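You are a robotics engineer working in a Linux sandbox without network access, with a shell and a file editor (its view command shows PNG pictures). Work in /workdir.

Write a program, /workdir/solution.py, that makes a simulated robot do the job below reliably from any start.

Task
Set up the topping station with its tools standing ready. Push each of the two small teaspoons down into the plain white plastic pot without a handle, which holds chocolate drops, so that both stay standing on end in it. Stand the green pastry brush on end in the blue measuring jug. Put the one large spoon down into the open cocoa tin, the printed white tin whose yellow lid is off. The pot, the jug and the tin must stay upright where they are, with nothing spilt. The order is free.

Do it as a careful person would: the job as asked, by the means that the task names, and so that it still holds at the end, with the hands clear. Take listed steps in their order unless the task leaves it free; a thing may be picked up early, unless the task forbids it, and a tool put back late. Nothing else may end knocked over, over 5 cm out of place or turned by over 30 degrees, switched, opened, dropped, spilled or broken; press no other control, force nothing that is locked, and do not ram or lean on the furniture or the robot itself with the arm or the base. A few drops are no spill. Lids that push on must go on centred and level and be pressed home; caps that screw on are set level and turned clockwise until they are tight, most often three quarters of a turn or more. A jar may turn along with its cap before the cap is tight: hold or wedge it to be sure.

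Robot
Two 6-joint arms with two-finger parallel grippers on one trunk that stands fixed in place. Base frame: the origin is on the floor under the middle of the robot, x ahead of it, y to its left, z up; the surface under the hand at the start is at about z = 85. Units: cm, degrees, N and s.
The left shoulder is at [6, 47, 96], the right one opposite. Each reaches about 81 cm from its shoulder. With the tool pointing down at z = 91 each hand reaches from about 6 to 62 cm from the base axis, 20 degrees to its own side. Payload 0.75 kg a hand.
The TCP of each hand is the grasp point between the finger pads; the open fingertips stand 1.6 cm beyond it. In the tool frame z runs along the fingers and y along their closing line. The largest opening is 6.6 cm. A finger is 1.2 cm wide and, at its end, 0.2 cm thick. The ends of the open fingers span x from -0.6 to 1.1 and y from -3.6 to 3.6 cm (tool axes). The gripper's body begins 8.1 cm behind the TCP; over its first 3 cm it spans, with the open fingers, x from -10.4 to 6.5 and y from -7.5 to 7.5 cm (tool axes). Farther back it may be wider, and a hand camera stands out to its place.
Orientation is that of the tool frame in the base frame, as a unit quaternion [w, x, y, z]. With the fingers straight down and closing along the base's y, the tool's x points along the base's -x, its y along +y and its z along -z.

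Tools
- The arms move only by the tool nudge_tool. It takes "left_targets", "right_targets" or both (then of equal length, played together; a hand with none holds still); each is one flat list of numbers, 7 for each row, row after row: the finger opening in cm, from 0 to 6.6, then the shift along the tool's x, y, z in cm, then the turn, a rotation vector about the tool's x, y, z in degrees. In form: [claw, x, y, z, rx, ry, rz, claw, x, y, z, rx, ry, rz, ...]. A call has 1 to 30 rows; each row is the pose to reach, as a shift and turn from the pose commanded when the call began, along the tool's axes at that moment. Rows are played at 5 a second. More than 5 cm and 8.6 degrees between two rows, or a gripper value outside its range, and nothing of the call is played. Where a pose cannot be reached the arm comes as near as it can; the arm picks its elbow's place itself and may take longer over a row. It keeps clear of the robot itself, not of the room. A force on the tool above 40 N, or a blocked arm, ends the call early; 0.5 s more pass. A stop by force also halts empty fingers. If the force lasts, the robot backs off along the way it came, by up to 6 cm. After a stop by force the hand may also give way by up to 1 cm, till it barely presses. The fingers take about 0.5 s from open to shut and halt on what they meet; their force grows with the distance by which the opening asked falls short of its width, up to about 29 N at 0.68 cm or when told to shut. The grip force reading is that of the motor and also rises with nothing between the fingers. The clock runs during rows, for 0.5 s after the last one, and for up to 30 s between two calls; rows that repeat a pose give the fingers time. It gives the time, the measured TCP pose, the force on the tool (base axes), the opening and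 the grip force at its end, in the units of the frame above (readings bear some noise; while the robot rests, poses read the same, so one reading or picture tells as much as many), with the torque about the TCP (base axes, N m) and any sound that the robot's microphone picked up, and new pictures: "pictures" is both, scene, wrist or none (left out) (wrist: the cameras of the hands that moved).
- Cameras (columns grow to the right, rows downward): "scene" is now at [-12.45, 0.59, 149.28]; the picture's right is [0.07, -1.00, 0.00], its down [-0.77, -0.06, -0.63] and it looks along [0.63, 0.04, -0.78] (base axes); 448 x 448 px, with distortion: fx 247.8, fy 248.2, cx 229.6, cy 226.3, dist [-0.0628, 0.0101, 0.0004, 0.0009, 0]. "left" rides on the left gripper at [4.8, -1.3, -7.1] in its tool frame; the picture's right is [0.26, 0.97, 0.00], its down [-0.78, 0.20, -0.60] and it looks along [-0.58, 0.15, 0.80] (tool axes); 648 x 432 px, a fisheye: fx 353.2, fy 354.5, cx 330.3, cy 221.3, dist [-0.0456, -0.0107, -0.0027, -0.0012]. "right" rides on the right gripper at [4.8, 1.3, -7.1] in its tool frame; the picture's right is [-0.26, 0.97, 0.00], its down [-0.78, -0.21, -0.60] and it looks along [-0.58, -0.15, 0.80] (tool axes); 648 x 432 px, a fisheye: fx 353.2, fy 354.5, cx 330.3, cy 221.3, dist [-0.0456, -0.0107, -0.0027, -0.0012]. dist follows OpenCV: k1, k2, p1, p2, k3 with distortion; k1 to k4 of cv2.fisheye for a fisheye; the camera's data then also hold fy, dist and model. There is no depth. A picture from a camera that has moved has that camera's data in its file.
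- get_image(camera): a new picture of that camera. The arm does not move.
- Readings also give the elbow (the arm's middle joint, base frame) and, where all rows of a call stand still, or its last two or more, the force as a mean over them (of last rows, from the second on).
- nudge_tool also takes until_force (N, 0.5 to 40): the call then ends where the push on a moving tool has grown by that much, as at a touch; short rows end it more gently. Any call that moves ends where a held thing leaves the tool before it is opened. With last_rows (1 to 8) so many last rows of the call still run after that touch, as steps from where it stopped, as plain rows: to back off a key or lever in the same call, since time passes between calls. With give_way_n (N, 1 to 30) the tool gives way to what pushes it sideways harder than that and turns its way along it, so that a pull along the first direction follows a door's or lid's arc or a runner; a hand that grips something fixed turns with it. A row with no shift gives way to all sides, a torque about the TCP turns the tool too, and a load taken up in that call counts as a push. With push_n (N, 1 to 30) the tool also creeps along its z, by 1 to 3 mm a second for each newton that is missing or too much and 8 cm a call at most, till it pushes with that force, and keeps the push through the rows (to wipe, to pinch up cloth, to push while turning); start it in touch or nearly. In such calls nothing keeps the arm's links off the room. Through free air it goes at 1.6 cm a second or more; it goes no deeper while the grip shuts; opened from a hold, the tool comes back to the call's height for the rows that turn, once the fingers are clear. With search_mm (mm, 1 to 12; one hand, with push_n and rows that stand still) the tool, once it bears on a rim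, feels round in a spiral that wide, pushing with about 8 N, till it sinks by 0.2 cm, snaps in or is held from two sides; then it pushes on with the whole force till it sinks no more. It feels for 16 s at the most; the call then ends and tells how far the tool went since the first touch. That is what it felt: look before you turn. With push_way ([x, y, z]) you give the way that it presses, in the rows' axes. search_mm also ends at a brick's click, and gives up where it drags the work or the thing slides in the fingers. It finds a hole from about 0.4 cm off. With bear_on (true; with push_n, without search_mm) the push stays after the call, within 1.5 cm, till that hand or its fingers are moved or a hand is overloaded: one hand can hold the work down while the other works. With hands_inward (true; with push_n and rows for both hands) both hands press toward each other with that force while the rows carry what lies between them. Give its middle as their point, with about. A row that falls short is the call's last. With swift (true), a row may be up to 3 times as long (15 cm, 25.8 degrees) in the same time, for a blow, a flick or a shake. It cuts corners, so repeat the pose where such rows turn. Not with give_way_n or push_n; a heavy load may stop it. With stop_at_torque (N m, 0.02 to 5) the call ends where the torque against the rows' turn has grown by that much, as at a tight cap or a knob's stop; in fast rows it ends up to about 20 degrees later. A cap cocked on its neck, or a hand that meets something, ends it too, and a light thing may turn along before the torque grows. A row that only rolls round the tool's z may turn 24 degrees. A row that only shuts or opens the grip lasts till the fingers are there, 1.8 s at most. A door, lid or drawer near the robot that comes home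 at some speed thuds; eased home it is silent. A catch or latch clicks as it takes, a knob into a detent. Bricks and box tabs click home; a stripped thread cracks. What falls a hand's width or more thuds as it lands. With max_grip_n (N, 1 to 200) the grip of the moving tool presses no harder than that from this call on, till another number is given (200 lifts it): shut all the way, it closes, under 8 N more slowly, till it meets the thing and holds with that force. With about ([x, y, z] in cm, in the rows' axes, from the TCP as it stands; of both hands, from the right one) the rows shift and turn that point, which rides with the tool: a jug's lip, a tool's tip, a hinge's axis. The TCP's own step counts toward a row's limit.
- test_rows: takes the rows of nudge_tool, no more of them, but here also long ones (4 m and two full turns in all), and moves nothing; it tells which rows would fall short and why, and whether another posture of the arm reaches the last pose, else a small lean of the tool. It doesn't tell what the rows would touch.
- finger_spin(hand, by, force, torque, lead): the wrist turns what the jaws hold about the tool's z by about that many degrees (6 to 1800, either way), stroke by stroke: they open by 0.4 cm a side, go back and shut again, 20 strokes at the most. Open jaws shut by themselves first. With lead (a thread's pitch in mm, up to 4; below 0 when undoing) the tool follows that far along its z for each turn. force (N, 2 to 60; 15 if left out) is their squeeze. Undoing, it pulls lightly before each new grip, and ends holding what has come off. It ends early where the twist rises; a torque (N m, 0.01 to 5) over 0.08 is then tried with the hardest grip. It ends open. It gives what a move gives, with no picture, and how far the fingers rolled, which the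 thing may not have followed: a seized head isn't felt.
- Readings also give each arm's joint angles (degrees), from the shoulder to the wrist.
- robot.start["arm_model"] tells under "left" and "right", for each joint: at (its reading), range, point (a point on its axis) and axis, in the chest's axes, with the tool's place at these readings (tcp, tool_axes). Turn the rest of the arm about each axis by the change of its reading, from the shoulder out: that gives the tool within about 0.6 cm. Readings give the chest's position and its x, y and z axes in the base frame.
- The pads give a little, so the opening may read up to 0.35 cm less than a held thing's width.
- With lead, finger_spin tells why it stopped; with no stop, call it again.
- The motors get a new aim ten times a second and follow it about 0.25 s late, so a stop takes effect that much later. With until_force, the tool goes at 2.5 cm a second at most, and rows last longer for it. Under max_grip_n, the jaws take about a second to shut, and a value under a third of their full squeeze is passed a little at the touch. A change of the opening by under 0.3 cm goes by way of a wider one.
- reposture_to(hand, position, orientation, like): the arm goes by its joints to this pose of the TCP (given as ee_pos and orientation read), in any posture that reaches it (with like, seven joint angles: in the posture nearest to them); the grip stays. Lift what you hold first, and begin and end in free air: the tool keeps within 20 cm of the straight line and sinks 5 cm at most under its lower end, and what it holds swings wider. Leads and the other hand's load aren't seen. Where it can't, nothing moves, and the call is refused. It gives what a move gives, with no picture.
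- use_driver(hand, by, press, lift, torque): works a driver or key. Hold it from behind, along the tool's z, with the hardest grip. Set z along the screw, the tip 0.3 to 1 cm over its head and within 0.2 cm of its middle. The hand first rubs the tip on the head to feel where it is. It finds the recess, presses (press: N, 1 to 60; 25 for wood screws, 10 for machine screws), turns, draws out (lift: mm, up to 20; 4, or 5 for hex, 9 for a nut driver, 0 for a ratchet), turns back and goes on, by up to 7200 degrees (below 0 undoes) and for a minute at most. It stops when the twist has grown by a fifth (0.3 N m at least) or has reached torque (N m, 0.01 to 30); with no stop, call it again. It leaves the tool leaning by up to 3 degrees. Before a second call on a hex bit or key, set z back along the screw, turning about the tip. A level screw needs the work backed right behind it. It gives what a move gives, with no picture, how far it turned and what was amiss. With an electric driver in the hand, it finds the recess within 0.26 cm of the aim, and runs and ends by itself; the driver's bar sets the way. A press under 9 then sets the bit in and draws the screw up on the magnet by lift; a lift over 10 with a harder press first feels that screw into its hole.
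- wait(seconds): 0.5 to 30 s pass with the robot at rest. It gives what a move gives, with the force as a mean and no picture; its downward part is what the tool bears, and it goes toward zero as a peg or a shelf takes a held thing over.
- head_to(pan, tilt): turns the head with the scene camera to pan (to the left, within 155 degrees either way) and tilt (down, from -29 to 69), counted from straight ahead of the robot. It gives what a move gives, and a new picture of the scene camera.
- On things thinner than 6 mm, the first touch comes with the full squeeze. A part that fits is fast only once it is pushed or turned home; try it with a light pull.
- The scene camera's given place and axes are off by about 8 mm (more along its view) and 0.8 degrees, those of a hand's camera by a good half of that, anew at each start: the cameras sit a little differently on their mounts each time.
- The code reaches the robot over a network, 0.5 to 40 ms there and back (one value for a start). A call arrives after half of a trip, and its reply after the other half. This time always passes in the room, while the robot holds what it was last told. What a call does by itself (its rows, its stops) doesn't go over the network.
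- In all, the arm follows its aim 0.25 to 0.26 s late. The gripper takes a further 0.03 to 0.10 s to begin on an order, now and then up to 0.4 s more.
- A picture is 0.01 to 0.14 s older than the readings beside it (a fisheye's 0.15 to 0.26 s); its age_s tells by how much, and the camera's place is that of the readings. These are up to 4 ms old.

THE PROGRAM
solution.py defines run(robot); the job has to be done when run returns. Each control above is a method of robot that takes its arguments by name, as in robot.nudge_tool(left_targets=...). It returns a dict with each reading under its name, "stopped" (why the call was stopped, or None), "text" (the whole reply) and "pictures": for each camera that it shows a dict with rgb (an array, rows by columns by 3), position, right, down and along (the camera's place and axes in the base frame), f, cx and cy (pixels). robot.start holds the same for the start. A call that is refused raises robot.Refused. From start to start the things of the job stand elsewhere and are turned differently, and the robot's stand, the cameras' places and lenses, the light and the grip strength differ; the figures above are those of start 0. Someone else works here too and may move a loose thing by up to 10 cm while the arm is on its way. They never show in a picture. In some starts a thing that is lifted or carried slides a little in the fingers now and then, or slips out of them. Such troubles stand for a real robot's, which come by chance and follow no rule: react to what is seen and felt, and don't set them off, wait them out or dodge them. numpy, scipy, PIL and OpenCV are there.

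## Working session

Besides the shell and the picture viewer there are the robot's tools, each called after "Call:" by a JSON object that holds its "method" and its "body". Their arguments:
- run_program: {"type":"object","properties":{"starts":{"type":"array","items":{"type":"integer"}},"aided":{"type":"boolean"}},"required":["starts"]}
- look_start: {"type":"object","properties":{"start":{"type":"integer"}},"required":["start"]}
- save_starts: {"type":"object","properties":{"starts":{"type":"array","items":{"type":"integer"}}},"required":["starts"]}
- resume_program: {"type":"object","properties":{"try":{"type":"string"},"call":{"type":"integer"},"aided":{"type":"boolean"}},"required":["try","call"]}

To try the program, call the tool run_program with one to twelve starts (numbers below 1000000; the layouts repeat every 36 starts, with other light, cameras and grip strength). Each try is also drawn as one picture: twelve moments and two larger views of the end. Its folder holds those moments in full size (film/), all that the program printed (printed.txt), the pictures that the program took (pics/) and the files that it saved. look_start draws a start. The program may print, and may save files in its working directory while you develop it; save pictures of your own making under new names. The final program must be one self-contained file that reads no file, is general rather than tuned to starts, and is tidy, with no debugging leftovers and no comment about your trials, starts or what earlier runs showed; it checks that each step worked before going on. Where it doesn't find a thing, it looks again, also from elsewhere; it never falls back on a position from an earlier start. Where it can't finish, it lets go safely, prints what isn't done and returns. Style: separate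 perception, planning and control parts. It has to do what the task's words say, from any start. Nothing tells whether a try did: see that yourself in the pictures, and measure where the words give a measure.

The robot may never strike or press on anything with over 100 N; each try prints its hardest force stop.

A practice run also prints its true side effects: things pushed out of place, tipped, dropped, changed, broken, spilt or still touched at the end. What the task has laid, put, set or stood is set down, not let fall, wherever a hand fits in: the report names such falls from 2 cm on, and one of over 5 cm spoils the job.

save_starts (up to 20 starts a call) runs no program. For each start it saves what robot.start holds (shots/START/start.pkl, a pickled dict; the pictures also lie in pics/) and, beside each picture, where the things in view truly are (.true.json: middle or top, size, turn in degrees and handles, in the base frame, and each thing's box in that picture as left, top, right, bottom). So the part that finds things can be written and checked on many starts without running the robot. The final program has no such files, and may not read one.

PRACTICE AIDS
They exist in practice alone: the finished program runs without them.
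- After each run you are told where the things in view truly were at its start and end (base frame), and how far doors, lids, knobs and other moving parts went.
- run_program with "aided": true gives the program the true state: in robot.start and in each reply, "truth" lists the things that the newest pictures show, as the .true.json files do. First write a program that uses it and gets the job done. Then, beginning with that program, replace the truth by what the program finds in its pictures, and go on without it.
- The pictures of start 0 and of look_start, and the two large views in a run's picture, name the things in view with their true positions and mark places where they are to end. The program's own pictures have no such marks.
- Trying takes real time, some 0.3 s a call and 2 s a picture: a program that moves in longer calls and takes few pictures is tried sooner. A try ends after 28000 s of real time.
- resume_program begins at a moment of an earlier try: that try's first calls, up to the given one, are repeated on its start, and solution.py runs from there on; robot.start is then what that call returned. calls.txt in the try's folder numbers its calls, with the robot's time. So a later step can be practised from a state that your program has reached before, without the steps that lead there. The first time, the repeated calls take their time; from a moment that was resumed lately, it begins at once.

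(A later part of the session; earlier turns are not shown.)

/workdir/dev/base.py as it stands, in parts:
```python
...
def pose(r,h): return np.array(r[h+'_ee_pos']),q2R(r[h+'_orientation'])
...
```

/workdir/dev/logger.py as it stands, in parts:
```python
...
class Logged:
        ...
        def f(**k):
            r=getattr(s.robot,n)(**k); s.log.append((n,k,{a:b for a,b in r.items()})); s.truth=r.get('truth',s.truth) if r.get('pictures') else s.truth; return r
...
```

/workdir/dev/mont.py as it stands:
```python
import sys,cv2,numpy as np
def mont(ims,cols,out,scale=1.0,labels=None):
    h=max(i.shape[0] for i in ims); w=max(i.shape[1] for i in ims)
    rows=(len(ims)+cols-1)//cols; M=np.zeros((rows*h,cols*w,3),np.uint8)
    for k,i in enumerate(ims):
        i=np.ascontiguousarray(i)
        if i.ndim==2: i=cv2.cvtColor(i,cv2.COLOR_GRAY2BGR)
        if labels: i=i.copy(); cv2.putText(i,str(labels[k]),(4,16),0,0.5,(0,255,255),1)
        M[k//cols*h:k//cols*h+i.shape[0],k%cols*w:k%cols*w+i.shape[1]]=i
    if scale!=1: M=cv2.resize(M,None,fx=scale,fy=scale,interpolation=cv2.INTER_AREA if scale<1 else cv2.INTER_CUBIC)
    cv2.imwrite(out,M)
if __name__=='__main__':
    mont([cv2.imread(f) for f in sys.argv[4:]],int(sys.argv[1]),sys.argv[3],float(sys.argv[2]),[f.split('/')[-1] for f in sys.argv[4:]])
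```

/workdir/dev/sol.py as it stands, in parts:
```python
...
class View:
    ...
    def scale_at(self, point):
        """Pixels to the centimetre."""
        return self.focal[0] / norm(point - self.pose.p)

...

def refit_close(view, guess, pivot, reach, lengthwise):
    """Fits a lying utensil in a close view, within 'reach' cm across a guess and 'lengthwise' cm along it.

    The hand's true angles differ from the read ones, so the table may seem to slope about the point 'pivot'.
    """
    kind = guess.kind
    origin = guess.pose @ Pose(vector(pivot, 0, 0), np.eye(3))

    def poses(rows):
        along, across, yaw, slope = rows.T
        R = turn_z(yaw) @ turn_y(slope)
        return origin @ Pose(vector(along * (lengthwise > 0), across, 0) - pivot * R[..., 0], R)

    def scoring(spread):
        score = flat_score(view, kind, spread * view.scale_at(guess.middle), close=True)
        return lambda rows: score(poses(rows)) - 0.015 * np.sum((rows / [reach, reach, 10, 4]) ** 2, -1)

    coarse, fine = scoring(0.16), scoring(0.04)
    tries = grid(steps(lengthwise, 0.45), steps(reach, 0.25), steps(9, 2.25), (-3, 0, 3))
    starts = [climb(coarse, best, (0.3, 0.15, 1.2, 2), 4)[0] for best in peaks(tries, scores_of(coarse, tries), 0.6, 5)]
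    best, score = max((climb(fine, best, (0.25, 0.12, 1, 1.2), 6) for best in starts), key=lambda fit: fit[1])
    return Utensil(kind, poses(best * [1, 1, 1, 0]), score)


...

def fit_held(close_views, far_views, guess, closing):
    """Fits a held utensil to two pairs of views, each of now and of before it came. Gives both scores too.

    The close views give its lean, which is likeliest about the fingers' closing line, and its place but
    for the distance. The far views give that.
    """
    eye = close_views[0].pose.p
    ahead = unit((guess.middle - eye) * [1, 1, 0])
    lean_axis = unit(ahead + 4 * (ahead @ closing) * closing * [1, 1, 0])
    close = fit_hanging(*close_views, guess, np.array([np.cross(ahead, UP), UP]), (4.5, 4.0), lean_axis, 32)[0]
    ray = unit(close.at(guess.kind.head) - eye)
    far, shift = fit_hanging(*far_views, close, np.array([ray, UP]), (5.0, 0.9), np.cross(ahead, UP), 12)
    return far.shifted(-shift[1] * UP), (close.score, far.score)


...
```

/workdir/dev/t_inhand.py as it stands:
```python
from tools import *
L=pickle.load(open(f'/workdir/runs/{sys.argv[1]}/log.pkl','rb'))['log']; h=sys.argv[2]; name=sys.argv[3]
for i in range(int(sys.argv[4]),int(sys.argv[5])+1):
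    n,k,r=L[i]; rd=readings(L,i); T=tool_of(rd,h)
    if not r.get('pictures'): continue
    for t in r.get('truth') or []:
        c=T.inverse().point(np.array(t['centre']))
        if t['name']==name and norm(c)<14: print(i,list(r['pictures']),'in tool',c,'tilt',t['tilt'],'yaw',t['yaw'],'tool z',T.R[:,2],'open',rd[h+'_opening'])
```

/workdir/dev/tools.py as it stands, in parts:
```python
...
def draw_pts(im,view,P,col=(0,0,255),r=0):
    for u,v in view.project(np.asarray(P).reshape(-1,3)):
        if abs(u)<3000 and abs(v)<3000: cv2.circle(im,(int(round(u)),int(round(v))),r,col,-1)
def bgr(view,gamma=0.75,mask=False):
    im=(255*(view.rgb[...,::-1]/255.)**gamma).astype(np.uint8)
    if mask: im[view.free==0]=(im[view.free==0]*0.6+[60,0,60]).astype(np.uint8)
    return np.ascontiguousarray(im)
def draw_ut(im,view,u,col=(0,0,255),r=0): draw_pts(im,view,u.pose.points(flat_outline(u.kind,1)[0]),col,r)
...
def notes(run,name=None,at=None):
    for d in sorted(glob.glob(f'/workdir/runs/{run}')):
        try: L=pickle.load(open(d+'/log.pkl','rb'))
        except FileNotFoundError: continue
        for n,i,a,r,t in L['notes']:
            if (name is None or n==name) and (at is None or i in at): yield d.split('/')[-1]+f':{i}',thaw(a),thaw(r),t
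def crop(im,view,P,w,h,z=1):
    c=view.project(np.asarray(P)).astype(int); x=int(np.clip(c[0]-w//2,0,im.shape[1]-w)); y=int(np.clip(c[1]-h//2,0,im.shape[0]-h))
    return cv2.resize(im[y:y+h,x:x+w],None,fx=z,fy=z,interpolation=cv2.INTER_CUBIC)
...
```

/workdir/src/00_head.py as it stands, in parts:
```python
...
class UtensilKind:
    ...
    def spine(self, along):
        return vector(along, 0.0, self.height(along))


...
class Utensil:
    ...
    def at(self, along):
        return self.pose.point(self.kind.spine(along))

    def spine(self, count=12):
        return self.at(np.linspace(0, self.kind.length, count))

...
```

View /workdir/runs/020_start29/film.png

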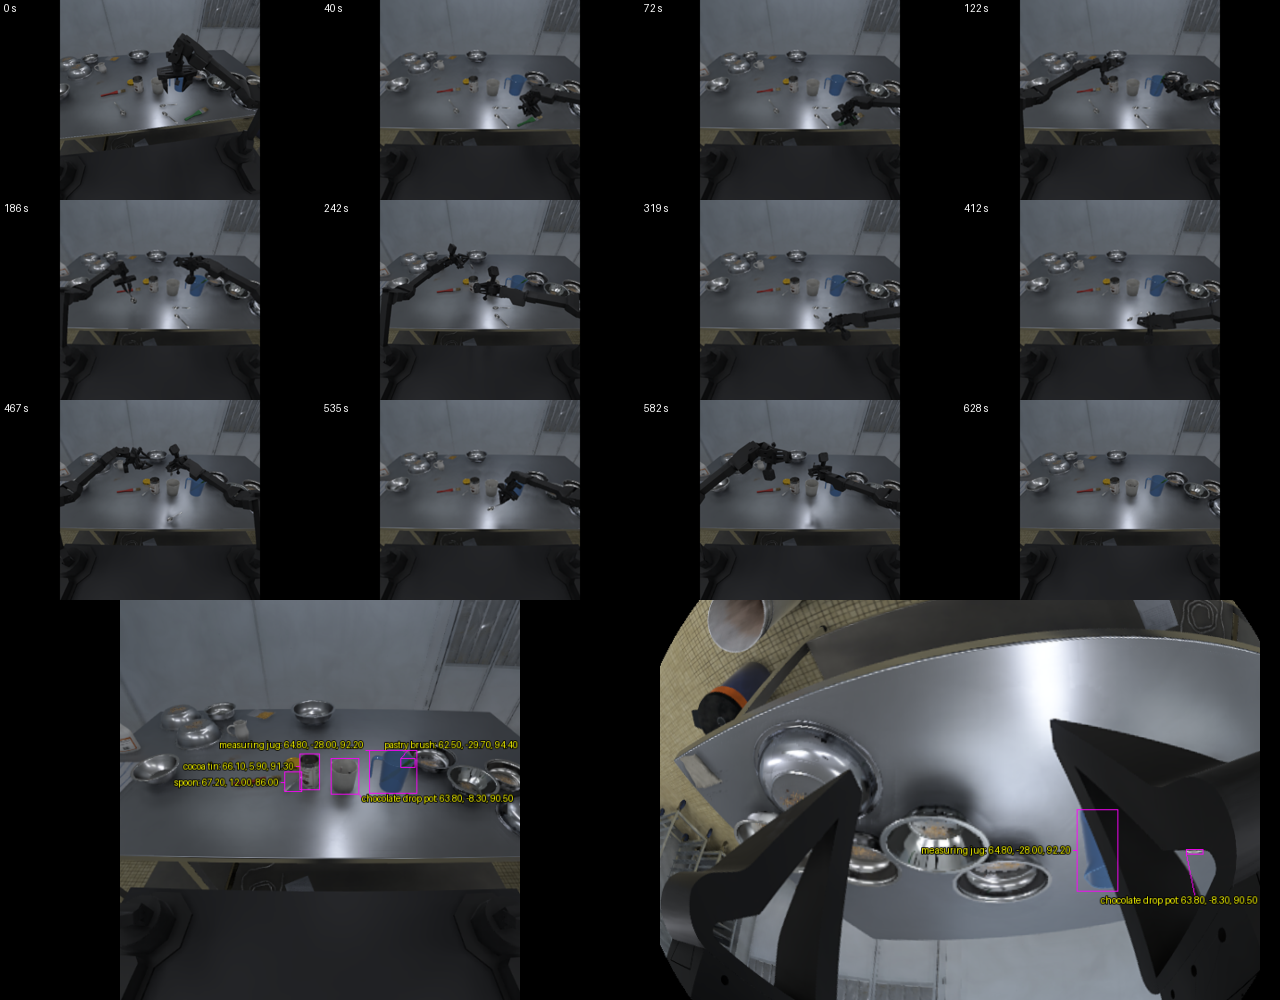

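```bash
cd /workdir/dev; export OMP_NUM_THREADS=1; timeout 100 python t_inhand.py 020_start29 left spoon 115 170; cat > t9.py <<'EOF'
from tools import *
ims=[]
for tag,a,r,t in notes('020_start29','fit_held',(122,130,144,265,326,334)):
    (c,cb),(f,fb),g,cl=a
    print(tag,'close eye',c.pose.p,'far eye',f.pose.p,'closing',cl)
    for v in (c,f):
        im=bgr(v,mask=True); draw_pts(im,v,r[0].spine(8),(0,0,255),0)
        w=int(34*v.scale_at(r[0].middle)); im=crop(im,v,r[0].at(10),w,w,1); im=cv2.resize(im,(330,330),interpolation=cv2.INTER_CUBIC); cv2.putText(im,tag[-9:],(4,14),0,0.5,(0,255,255),1); ims.append(im)
cv2.imwrite('m.png',np.vstack([np.hstack(ims[i:i+4]) for i in range(0,len(ims),4)]))
EOF
rm -f m.png; timeout 300 python t9.py
```

```text
118 ['right'] in tool [3.92 0.37 1.01] tilt 0 yaw -149.0 tool z [-0.07 -0.05 -1.  ] open 0.96
121 ['right'] in tool [3.49 0.85 1.31] tilt 106 yaw -50.0 tool z [ 0.61 -0.78  0.12] open 0.96
122 ['scene'] in tool [3.49 0.85 1.31] tilt 106 yaw -49.0 tool z [ 0.61 -0.78  0.12] open 0.96
126 ['right'] in tool [3.78 0.24 1.93] tilt 13 yaw -148.0 tool z [-0.08 -0.05 -1.  ] open 0.96
129 ['right'] in tool [3.03 0.82 2.46] tilt 124 yaw -52.0 tool z [ 0.61 -0.78  0.13] open 0.92
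130 ['scene'] in tool [3.03 0.82 2.46] tilt 124 yaw -52.0 tool z [ 0.61 -0.78  0.13] open 0.92
133 ['right'] in tool [3.83 0.51 2.5 ] tilt 100 yaw -41.0 tool z [ 0.7  -0.67 -0.25] open 0.92
134 ['scene'] in tool [3.83 0.51 2.5 ] tilt 100 yaw -41.0 tool z [ 0.7  -0.67 -0.25] open 0.92
136 ['right'] in tool [3.74 0.47 2.56] tilt 108 yaw -34.0 tool z [ 0.72 -0.68 -0.12] open 0.92
137 ['scene'] in tool [3.74 0.47 2.56] tilt 108 yaw -34.0 tool z [ 0.72 -0.68 -0.12] open 0.92
139 ['right'] in tool [3.43 0.56 2.45] tilt 111 yaw -27.0 tool z [ 0.64 -0.77 -0.06] open 0.92
140 ['scene'] in tool [3.53 0.54 2.46] tilt 111 yaw -27.0 tool z [ 0.64 -0.77 -0.06] open 0.92
143 ['right'] in tool [3.61 0.65 2.45] tilt 109 yaw -13.0 tool z [ 0.64 -0.77 -0.07] open 0.92
144 ['scene'] in tool [3.61 0.65 2.45] tilt 109 yaw -13.0 tool z [ 0.64 -0.77 -0.07] open 0.92
020_start29:122 close eye [ 52.39 -17.69 123.51] far eye [-13.82  -1.07 150.31] closing [0.79 0.62 0.  ]
020_start29:130 close eye [ 31.41   1.79 108.83] far eye [ 52.15 -17.78 123.84] closing [ 0.79  0.61 -0.  ]
020_start29:144 close eye [ 31.41   1.79 108.83] far eye [ 53.23 -18.35 111.06] closing [0.74 0.59 0.33]
020_start29:265 close eye [ 46.32  19.05 106.69] far eye [-13.78  -1.29 150.31] closing [-0.47  0.87 -0.13]
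020_start29:326 close eye [ 46.22  20.57 106.56] far eye [-13.55  -1.2  150.31] closing [-0.21  0.97  0.14]
020_start29:334 close eye [ 42.92  12.63 129.5 ] far eye [ 46.2   20.44 106.25] closing [-0.21  0.97  0.13]
```

View /workdir/dev/m.png

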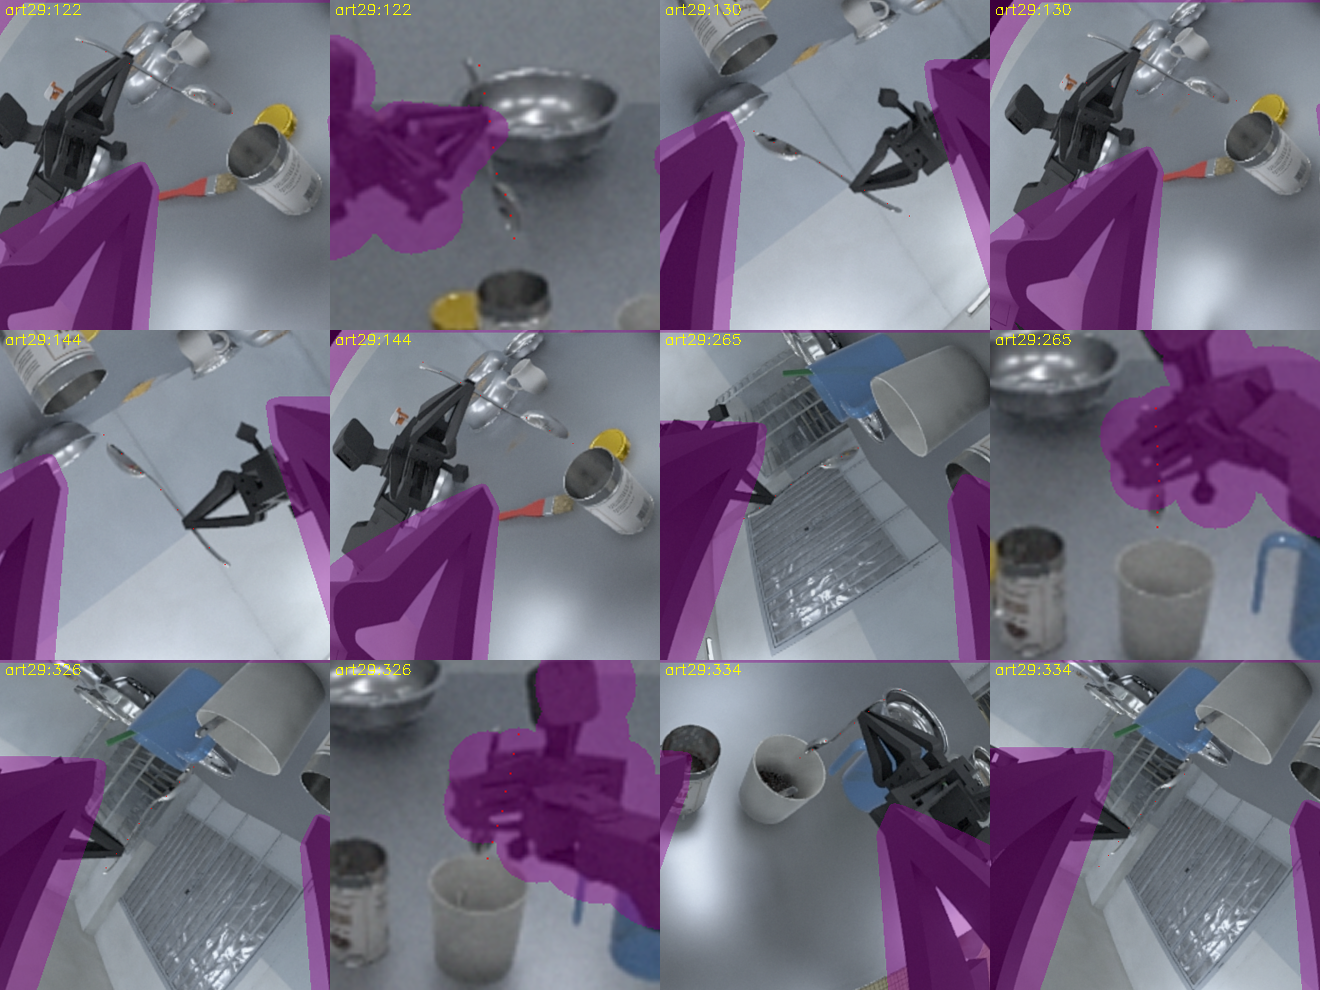

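```bash
cd /workdir; cat runs/020_start19/trace.txt | cut -c1-170 | sed -n '25,200p'
```

```text
[81]    handle 0.77 [-0.  -0.2] -1 z85.8
[91]    handle 0.82 [ 0.2 -0.1] 0 z86.1
[94]   taken 0.98 hold 5.4
[94]    stand cost 1.0
[96]    align 0.53
[100]    held 0.36 0.62 off [-0.9  1.1 -1. ] rot [-7.2  0.9]
[100]    belief [-1.5 -0.5 25.8] tilt 96 ERR [-0.1 -0.4 -0.1] true tilt 96
[105]    held 0.50 0.50 off [ 0.2 -0.1  0.3] rot [2.6 2.2]
[105]    belief [-1.2  0.1 27.2] tilt 99 ERR [ 0.1 -0.4  0.3] true tilt 98
[125]    lowered [-0.   0.1  0.2] open 0.98 error [-0.8  0.9 -0.6]
[128]    standing 0.33 lean 14 placed [-1.4 -0.9  9.9] true (array([-2.3,  0.7,  9.8]), 94)
[132]  vessels jug0.55[ 48.8 -49.4] tin0.60[58.   1.6] pot0.49[ 56.8 -27.1] shift [-0.5 -1.9]
[132]  scene t0.54(28,-6,-112) t0.43(49,-19,5) t0.23(66,-40,-33)
[132]  plan teaspoon right side 1 tilt 0 roll 0 hold 5.0 cost 5.8 RELAY
[134]    wrist t0.60(27,-5,-115) t0.37(44,-18,-179) t0.24(21,-6,85)
[134]  plan teaspoon right side 1 tilt 0 roll 0 hold 5.0 cost 5.9 RELAY
[136]    handle 0.75 [0.5 0.7] -1 z85.0
[139]    handle 0.73 [-0.5  0.4] -1 z85.0
[149]    handle 0.80 [0.3 0.1] -1 z85.2
[152]   taken 0.62 hold 4.7
[169]  vessels jug0.55[ 48.8 -49.4] tin0.61[57.9  1.5] pot0.46[ 56.8 -27.1] shift [-0.5 -1.8]
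[169]  scene t0.53(42,-10,-14) t0.44(49,-19,5) t0.24(65,-40,-35)
[169]  plan teaspoon right side -1 tilt 28 roll 0 hold 3.1 cost 1.8 
[171]    wrist t0.51(41,-9,-17) t0.41(43,-17,4) t0.29(48,-30,125)
[171]  plan teaspoon right side -1 tilt 28 roll 0 hold 3.1 cost 1.7 
[173]    handle 0.67 [ 0.2 -0.8] -2 z85.0
[176]    handle 0.30 [1.8 0.7] 1 z85.0
[188]    handle 0.27 [1.4 0.2] -1 z84.5
[197]    handle 0.33 [2.  0.1] 2 z84.5
[207]    handle 0.45 [2.3 0.1] 1 z84.5
[208] TROUBLE ('the fingers do not get around the teaspoon',)
[212]  vessels jug0.55[ 48.8 -49.4] tin0.64[57.9  1.5] pot0.47[ 56.8 -27.1] shift [-0.6 -1.8]
[212]  scene t0.48(48,-10,-13) t0.45(48,-19,8) t0.27(65,-40,-34)
[212]  plan teaspoon right side 1 tilt 28 roll 0 hold 3.1 cost 2.2 
[214]    wrist t0.51(46,-18,3) t0.51(48,-10,-17)
[214]  plan teaspoon right side 1 tilt 28 roll 0 hold 3.1 cost 2.2 
[216]    handle 0.73 [ 0.7 -1. ] -1 z85.0
[219]    handle 0.78 [ 0.4 -0.3] -0 z85.0
[231]    handle 0.82 [ 0.1 -0.2] -1 z84.4
[234]   taken 0.78 hold 3.1
[234]    stand cost 1.0
[236]    align 0.63
[240]    held 0.59 0.00 off [-1.8  1.5  1.4] rot [-10.2 -11.8]
[240]    UNSEEN
[242]    stand cost 1.0
[245]    align 0.56
[249]    held 0.32 0.57 off [-1.5  1.8  1.1] rot [-10.7  -7.9]
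[249]    belief [-0.8 -0.9 24.4] tilt 103 ERR [ 0.2  0.3 -0.9] true tilt 109
[252]    held 0.42 0.67 off [-1.2  1.6  0. ] rot [-11.4  -4.4]
[252]    belief [-1.2 -0.9 23.1] tilt 107 ERR [ 0.4  0.6 -0.6] true tilt 101
[255]    held 0.43 0.65 off [-1.2  1.3 -0. ] rot [-5.5 -0.2]
[255]    belief [-1.5  0.1 22.7] tilt 104 ERR [ 0.6  0.8 -0.5] true tilt 94
[276]    lowered [ 0.1 -0.1 -0.3] open 0.75 error [-0.4  2.4  1. ]
[279]    standing 0.10 lean 13 placed [-3.2  0.2  7. ] true (array([-3.1, -1.5,  7. ]), 79)
[283]  vessels jug0.55[ 48.8 -49.5] tin0.62[57.9  1.6] pot0.47[ 57.1 -27.6] shift [-0.6 -2.3]
[283]  scene t0.43(48,-19,7) t0.21(66,-41,-36)
[283]  plan teaspoon right side 1 tilt 28 roll 0 hold 3.1 cost 2.8 
[285]    wrist t0.55(48,-18,1)
[285]  plan teaspoon right side 1 tilt 28 roll 0 hold 3.1 cost 2.8 
[287]    handle 0.63 [ 0.6 -1.1] -2 z85.0
[290]    handle 0.81 [ 0.3 -0.5] -1 z85.0
[301]    handle 0.83 [ 0.3 -0.3] -0 z84.8
[304]   taken 0.75 hold 2.8
[304]    stand cost 2.3
[306]    align 0.68
[310]    held 0.65 0.00 off [-0.6  1.   1.7] rot [-1.1 -4.1]
[310]    UNSEEN
[312]    stand cost 2.3
[314]    align 0.50
[318]    held 0.51 0.00 off [1.1 0.4 1.2] rot [0.4 1.8]
[318]    UNSEEN
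[320]    stand cost 2.3
[322]    align 0.56
[326]    held 0.53 0.35 off [-1.5  3.2  3.2] rot [ -1.9 -10.5]
[326]    belief [ 0.8  1.9 26. ] tilt 99 ERR [-1.   0.8  0.6] true tilt 101
[329]    held 0.26 0.34 off [0.9 0.5 0.7] rot [5.5 6.4]
[329]    belief [ 2.2  0.2 22.8] tilt 82 ERR [-0.6  0.6  0.8] true tilt 91
[332]    held 0.31 0.28 off [-0.5 -0.1  0.4] rot [ 2.2 -4.4]
[332]    belief [-0.1  1.1 23.1] tilt 101 ERR [-0.8 -0.7  0.2] true tilt 109
[349] TROUBLE ('it does not go in',)
[380]  vessels jug0.56[ 48.8 -49.4] tin0.65[57.9  1.5] pot0.47[ 56.7 -26.9] shift [-0.5 -2.4]
[380]  scene t0.35(43,-28,-75)
[380]  plan teaspoon right side -1 tilt 36 roll 0 hold 3.1 cost 3.0 
[382]    wrist t0.53(42,-27,-77)
[382]  plan teaspoon right side -1 tilt 36 roll 0 hold 3.1 cost 3.0 
[384]    handle 0.53 [ 0.3 -0.2] -1 z85.0
[387]    handle 0.43 [0.1 0.1] 0 z85.0
[401]    handle 0.47 [1.2 0. ] -2 z84.2
[412]    handle 0.48 [0.2 0.2] -0 z84.2
[415]   taken 0.78 hold 2.8
[415]    stand cost 1.9
[417]    align 0.63
[421]    held 0.46 0.07 off [-1.  -0.7  1. ] rot [ -6.2 -13.9]
[421]    UNSEEN
[424]    stand cost 1.9
[426]    align 0.50
[430]    held 0.56 0.42 off [-0.9  0.7  2.3] rot [ -3.3 -11.4]
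[430]    belief [ 1.5  1.1 25.3] tilt 102 ERR [-0.8  0.4  0.7] true tilt 113
[433]    held 0.39 0.46 off [-0.4  0.8 -0.4] rot [-1.8 -1.8]
[433]    belief [ 0.8  1.5 22.2] tilt 97 ERR [-0.8  0.6  0.3] true tilt 105
[452]    lowered [ 0.3 -0.   1.3] open 0.77 error [-0.7  0.4  1.8]
[455]    standing 0.22 lean 15 placed [1.5 2.8 8.7] true (array([-1.5, -2.2,  6.6]), 64)
[459]  vessels jug0.55[ 48.8 -49.5] tin0.66[57.9  1.6] pot0.46[ 56.7 -26.9] shift [-0.6 -2.4]
[459]  scene t0.21(65,-40,-24)
```

```bash
cd /workdir; cat runs/020_start25/trace.txt | grep -v handle | cut -c1-170 | head -70
```

```text
[4]  vessels jug0.67[58.1 -5.1] tin0.65[50.3 22.1] pot0.43[70.5 15.7] shift [0. 0.]
[4]  scene t0.42(43,10,47) t0.41(30,15,20) s0.34(39,39,-119) b0.31(39,-17,-88) t0.17(31,-57,44)
[4]  plan brush right side 1 tilt -4 roll 0 hold 3.4 cost 4.6 
[6]    wrist b0.57(39,-17,-84)
[6]  plan brush right side 1 tilt -4 roll 0 hold 3.4 cost 3.1 
[34]   taken 2.26 hold 3.9
[34]    stand cost 0.8
[36]    align 0.50
[40]    held 0.55 0.72 off [ 0.4  0.8 -0.7] rot [-0.8  4.8]
[40]    belief [-0.7 -1.4 28.8] tilt 95 ERR [-0.4  0.3  0.2] true tilt 96
[44]    held 0.56 0.59 off [ 0.2 -0.4  0.3] rot [ 2.2 -1.6]
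[44]    belief [-0.2 -2.1 30.2] tilt 100 ERR [-0.1  0.3  0.5] true tilt 98
[69]    lowered [ 0.  -0.3  0.9] open 2.26 error [ 0.5  0.4 -0.3]
[72]    standing 0.61 lean 12 placed [-0.9 -4.  11.7] true (array([-1.2, -4.2, 10.8]), 97)
[76]  vessels jug0.64[58.1 -5.1] tin0.65[50.3 22.1] pot0.46[68.9 15.4] shift [-0.2 -0.2]
[76]  scene t0.42(44,10,44) t0.41(29,15,19) s0.35(38,39,-119)
[76]  plan spoon left side 1 tilt 14 roll 0 hold 5.6 cost 0.1 
[78]    wrist s0.55(39,41,-123) t0.15(25,29,-89)
[78]  plan spoon left side 1 tilt 14 roll 0 hold 5.6 cost 0.1 
[95] TROUBLE ('the spoon is not in the hand',)
[100]  vessels jug0.65[58.1 -5.1] tin0.66[50.3 22.1] pot0.41[69.  15.5] shift [-0.1 -0. ]
[100]  scene t0.44(44,10,45) t0.41(29,15,19) s0.40(40,46,-98) t0.19(31,-58,-142)
[100]  plan spoon left side -1 tilt 23 roll 0 hold 5.6 cost 0.2 
[102]    wrist s0.50(39,47,-105) t0.17(43,24,90)
[102]  plan spoon left side -1 tilt 23 roll 0 hold 5.6 cost 0.2 
[122]   taken 0.16 hold 5.8
[122]    stand cost 0.1
[124]    align 0.66
[128]    held 0.56 0.57 off [ 0.7 -0.5 -0.4] rot [-36.2 -17.1]
[128]    held 0.55 0.42 off [ 0.7 -0.8  0. ] rot [-29.5 -15.3]
[128]    belief [ 2.9 -3.5 27.2] tilt 96 ERR [-0.2 -0.8 -0.2] true tilt 101
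[131]    held 0.62 0.56 off [-0.5  1.2 -0.8] rot [5.8 8.9]
[131]    held 0.52 0.40 off [-0.4  0.4 -1.1] rot [14.5 13.3]
[131]    belief [-1.7  2.7 26.2] tilt 100 ERR [-0.3 -0.3 -0.1] true tilt 101
[134]    held 0.66 0.59 off [ 0.3  0.3 -0.2] rot [2.6 1.4]
[134]    held 0.62 0.57 off [ 0.6 -0.2 -0.7] rot [3.8 9.9]
[134]    belief [ 0.5  0.5 26.5] tilt 97 ERR [ 0.   0.1 -0.2] true tilt 97
[157]    lowered [ 0.5  0.  -0.2] open 0.16 error [ 0.5  1.  -1.4]
[160]    standing 0.54 lean 7 placed [ 1.2 -0.1  9.6] true (array([ 1. , -0.2,  9.9]), 94)
[164]  vessels jug0.64[58.1 -5.1] tin0.64[50.3 22.1] pot0.45[69.3 15.5] shift [-0.5  0.1]
[164]  scene t0.45(44,10,44) t0.41(29,15,22) t0.19(31,-57,-151)
[164]  plan teaspoon left side 1 tilt 20 roll 0 hold 3.1 cost 7.8 
[166]    wrist t0.59(45,9,41) t0.27(32,15,9)
[166]  plan teaspoon left side 1 tilt 20 roll 0 hold 3.1 cost 11.6 
[186]   taken 0.73 hold 3.2
[186]    stand cost 6.9
[189]    align 0.45
[194]    held 0.61 0.17 off [-0.1 -0.1  1.2] rot [7.9 7.3]
[194]    UNSEEN
[196]    stand cost 6.9
[198]    align 0.68
[202]    held 0.67 0.56 off [-0.8  0.2  1.3] rot [-1.   1.7]
[202]    belief [ 0.3  2.1 23.7] tilt 98 ERR [-0.3 -0.5 -0.1] true tilt 99
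[206]    held 0.66 0.58 off [-0.1 -0.1  0.2] rot [-2.5  1.4]
[206]    belief [ 0.8  1.3 23. ] tilt 101 ERR [-0.4 -0.6  0. ] true tilt 100
[229]    lowered [ 0.  -0.2  0.7] open 0.73 error [-0.4  0.6  0.9]
[232]    standing 0.47 lean 25 placed [1.5 2.8 8. ] true (array([2.3, 3.4, 7.8]), 100)
[236]  vessels jug0.63[58.1 -5.1] tin0.66[50.3 22.1] pot0.42[70.2 15.3] shift [-0.3 -0.3]
[236]  scene t0.42(29,15,19) t0.18(30,-58,-142)
[236] TROUBLE ('no hand gets at it',)
[237]  vessels jug0.63[58.1 -5.1] tin0.65[50.3 22.1] pot0.40[70.1 15.3] shift [-0.3 -0.3]
[237]  scene t0.42(29,15,18)
[237] TROUBLE ('no hand gets at it',)
[238]  vessels jug0.64[58.1 -5.1] tin0.65[50.2 22.1] pot0.41[70.1 15.3] shift [-0.3 -0.3]
[238]  scene t0.40(29,15,18) t0.16(31,-57,-149)
[238] TROUBLE ('no hand gets at it',)
[239]  vessels jug0.64[58.1 -5.1] tin0.64[50.3 22. ] pot0.39[70.1 15.3] shift [-0.3 -0.3]
[239]  scene t0.46(29,15,20) t0.16(30,-59,-138)
[239] TROUBLE ('no hand gets at it',)
[240]  vessels jug0.64[58.1 -5.1] tin0.64[50.3 22. ] pot0.38[70.2 15.3] shift [-0.3 -0.3]
```

```bash
cd /workdir/dev; cat t_order.py; cat t_block.py; cat t_rand.py
```

```text
from tools import *
for s in map(int,sys.argv[1:]):
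    st,U,V=shot(s); K={h:Kinematics(st['arm_model'][h],np.array(st['chest position'])) for h in HANDS}
    T=Table(); T.vessels=V; eye=np.array(st['pictures']['scene']['position']); out=f'{s:2d}'
    for full in ((),(BRUSH,),(SPOON,),(BRUSH,SPOON)):
        for k in (BRUSH,SPOON): V[k.vessel].holds=(Utensil(k,None),) if k in full else ()
        rooms={h:Room(T.columns(),body_balls(K[o],PARKED,finger_balls(6.6))) for h,o in zip(HANDS,HANDS[::-1])}
        out+=' | '+' '.join('%4.1f'%min(plan_stand(K[h],rooms[h],Utensil(TEASPOON,grasp_pose(3.2,sd,t).inverse()),V[POT],eye)[1] for sd in (1,-1) for t in TEASPOON.tilts) for h in HANDS)
    print(out)
from tools import *
from multiprocessing import Pool
def setup(s):
    st,U,V=shot(s); K={h:Kinematics(st['arm_model'][h],np.array(st['chest position'])) for h in HANDS}
    T=Table(); T.vessels=V; T.lying=list(U); T.edge=Pose(np.array([24,0,85.]),np.eye(3)); eye=np.array(st['pictures']['scene']['position'])
    return K,T,U,V,eye
def plan(K,T,u,eye):
    rooms={h:Room(T.columns(),body_balls(K[o],PARKED,finger_balls(6.6))) for h,o in zip(HANDS,HANDS[::-1])}
    keep=T.lying; T.lying=[x for x in keep if x is not u]
    p=plan_pick(K,rooms,u,T.vessels[u.kind.vessel],eye,T.bare_poses(u.kind),[]); T.lying=keep
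    return p
def show(p): return 'NONE    ' if p is None else f'{p.hand[0]}{p.cost:5.1f}'+('R ' if p.relay else '  ')
def one(s):
    K,T,U,V,eye=setup(s); out=f'{s:2d}'
    for u in sorted(U,key=lambda u:u.kind.length):
        for v in V.values(): v.holds=()
        a=plan(K,T,u,eye)
        for k in (BRUSH,SPOON):
            if k is not u.kind: V[k.vessel].holds=(Utensil(k,Pose(np.array([0,0,k.length]),turn_y(90))),)
        b=plan(K,T,u,eye)
        gap=min(norm((u.spine()[:8]-v.foot)[:,:2]).min()-v.kind.rim_radius for v in V.values())
        out+=f' | {u.kind.name[0]} g{gap:4.1f} {show(a)}{show(b)}'
    return out
if __name__=='__main__':
    with Pool(2) as p:
        for o in p.imap(one,list(map(int,sys.argv[1:])) or range(36)): print(o,flush=True)
from t_block import *
def one(s):
    K,T,U,V,eye=setup(s); rng=np.random.default_rng(s); out=[]
    for k in (BRUSH,SPOON): V[k.vessel].holds=(Utensil(k,Pose(np.array([0,0,k.length]),turn_y(90))),)
    tea=[u for u in U if u.kind is TEASPOON]; T.lying=[]
    for n in range(200):
        u=tea[n%2]; m=u.pose.point([7,0,0])+heading(rng.uniform(0,360))*rng.uniform(4,10); R=turn_z(u.yaw+rng.uniform(-20,20)); w=Utensil(TEASPOON,Pose(m-7*R[:,0],R))
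        gaps=[norm((w.spine(14)-v.foot)[:,:2])-v.kind.foot_radius for v in V.values()]
        if min((g-TEASPOON.half_width(np.linspace(0,14,14))).min() for g in gaps)<1 or w.spine()[:,0].min()<24: continue
        gap=min(g[:9].min() for g in gaps)
        if gap>9: out.append((s,gap,0)); continue
        p=plan(K,T,w,eye); out.append((s,gap,np.inf if p is None else p.cost))
        if p is None or p.cost>16: print(s,p and round(p.cost),w.middle.round(),round(w.yaw),round(gap,1),{k.name:(v.foot[:2].round(),w.pose.inverse().point(v.foot)[:2].round()) for k,v in V.items()},V[JUG].handle_bearings,flush=True)
        if sum(o[1]<=9 for o in out)>=3 or len(out)>30: break
    return out[:31]
if __name__=='__main__':
    with Pool(2) as p: R=np.array([x for o in p.map(one,range(36),1) for x in o])
    for a,b in ((0,3),(3,5),(5,7),(7,9)):
        r=R[(R[:,1]>a)&(R[:,1]<=b)]; print(a,b,len(r),'none',np.isinf(r[:,2]).sum(),'>14:',(r[:,2]>14).sum(),'median',np.median(r[:,2]).round(1))
    print('all',len(R),'none',np.isinf(R[:,2]).sum())
```

```bash
cd /workdir/dev; export OMP_NUM_THREADS=1; cat t8.py; cat > t9.py <<'EOF'
from tools import *
ims=[]
for tag,a,r,t in notes('020_start19','refit_close',(173,176,188,197,207,401)):
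    v,g=a[:2]
    im=bgr(v); draw_ut(im,v,g,(255,128,0)); draw_ut(im,v,r,(0,0,255)); cv2.putText(im,tag[-9:],(4,14),0,0.5,(0,255,255),1); ims.append(im[:,60:-60])
    print(tag,[(x['centre'],x['yaw']) for x in t if x['name']=='teaspoon'],r.middle)
cv2.imwrite('m.png',np.vstack([np.hstack(ims[i:i+3]) for i in range(0,len(ims),3)]))
EOF
rm -f m.png; timeout 300 python t9.py
```

```text
from tools import *
# held fits: t8.py run:call ...
ims=[];labs=[]
for spec in sys.argv[1:]:
    run,i=spec.split(':')
    for tag,(c,f,g,cl),r,T in notes(run,'fit_held',[int(i)]):
        steady(c[0],c[1],g.tip); s,sc=fit_held(c,f,g,cl); print(tag,np.round(sc,2),s.at(g.kind.hold)-g.at(g.kind.hold))
        for vw,b in (c,f):
            w=min(int(30*vw.scale_at(g.middle)),430); z=280/w
            dm=cv2.cvtColor((change_map(vw,b,g.middle)*255).astype(np.uint8),cv2.COLOR_GRAY2BGR)
            P=g.at(g.kind.length*0.65); cc=vw.project(P).astype(int); o=np.array([np.clip(cc[0]-w//2,0,dm.shape[1]-w),np.clip(cc[1]-w//2,0,dm.shape[0]-w)])
            for k,src in enumerate((bgr(vw),dm)):
                im=crop(src,vw,P,w,w,z)
                if k:
                    for p in (vw.project(s.spine(9))-o)*z: cv2.circle(im,(int(p[0]),int(p[1])),1,(0,0,255),-1)
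                ims.append(im[:280,:280]); labs.append(tag[9:])
        break
mont(ims,4,'m.png',labels=labs)
020_start19:173 [([49.1, -18.9, 85.7], 5.0), ([42.9, -9.9, 85.7], -14.0)] [ 40.48 -10.27  86.05]
020_start19:176 [([49.1, -18.9, 85.7], 5.0), ([49.0, -10.7, 85.7], -14.0)] [ 42.42 -10.19  86.05]
020_start19:188 [([49.1, -18.9, 85.7], 5.0), ([49.0, -10.7, 85.7], -14.0)] [ 43.79 -10.53  85.57]
020_start19:197 [([49.1, -18.9, 85.7], 5.0), ([49.0, -10.7, 85.7], -14.0)] [ 45.7  -10.99  85.55]
020_start19:207 [([49.1, -18.9, 85.7], 5.0), ([49.0, -10.7, 85.7], -14.0)] [ 47.93 -11.49  85.57]
020_start19:401 [([43.3, -27.9, 85.7], -74.0), ([55.4, -31.5, 91.6], 108.0)] [ 41.65 -28.09  85.24]
```

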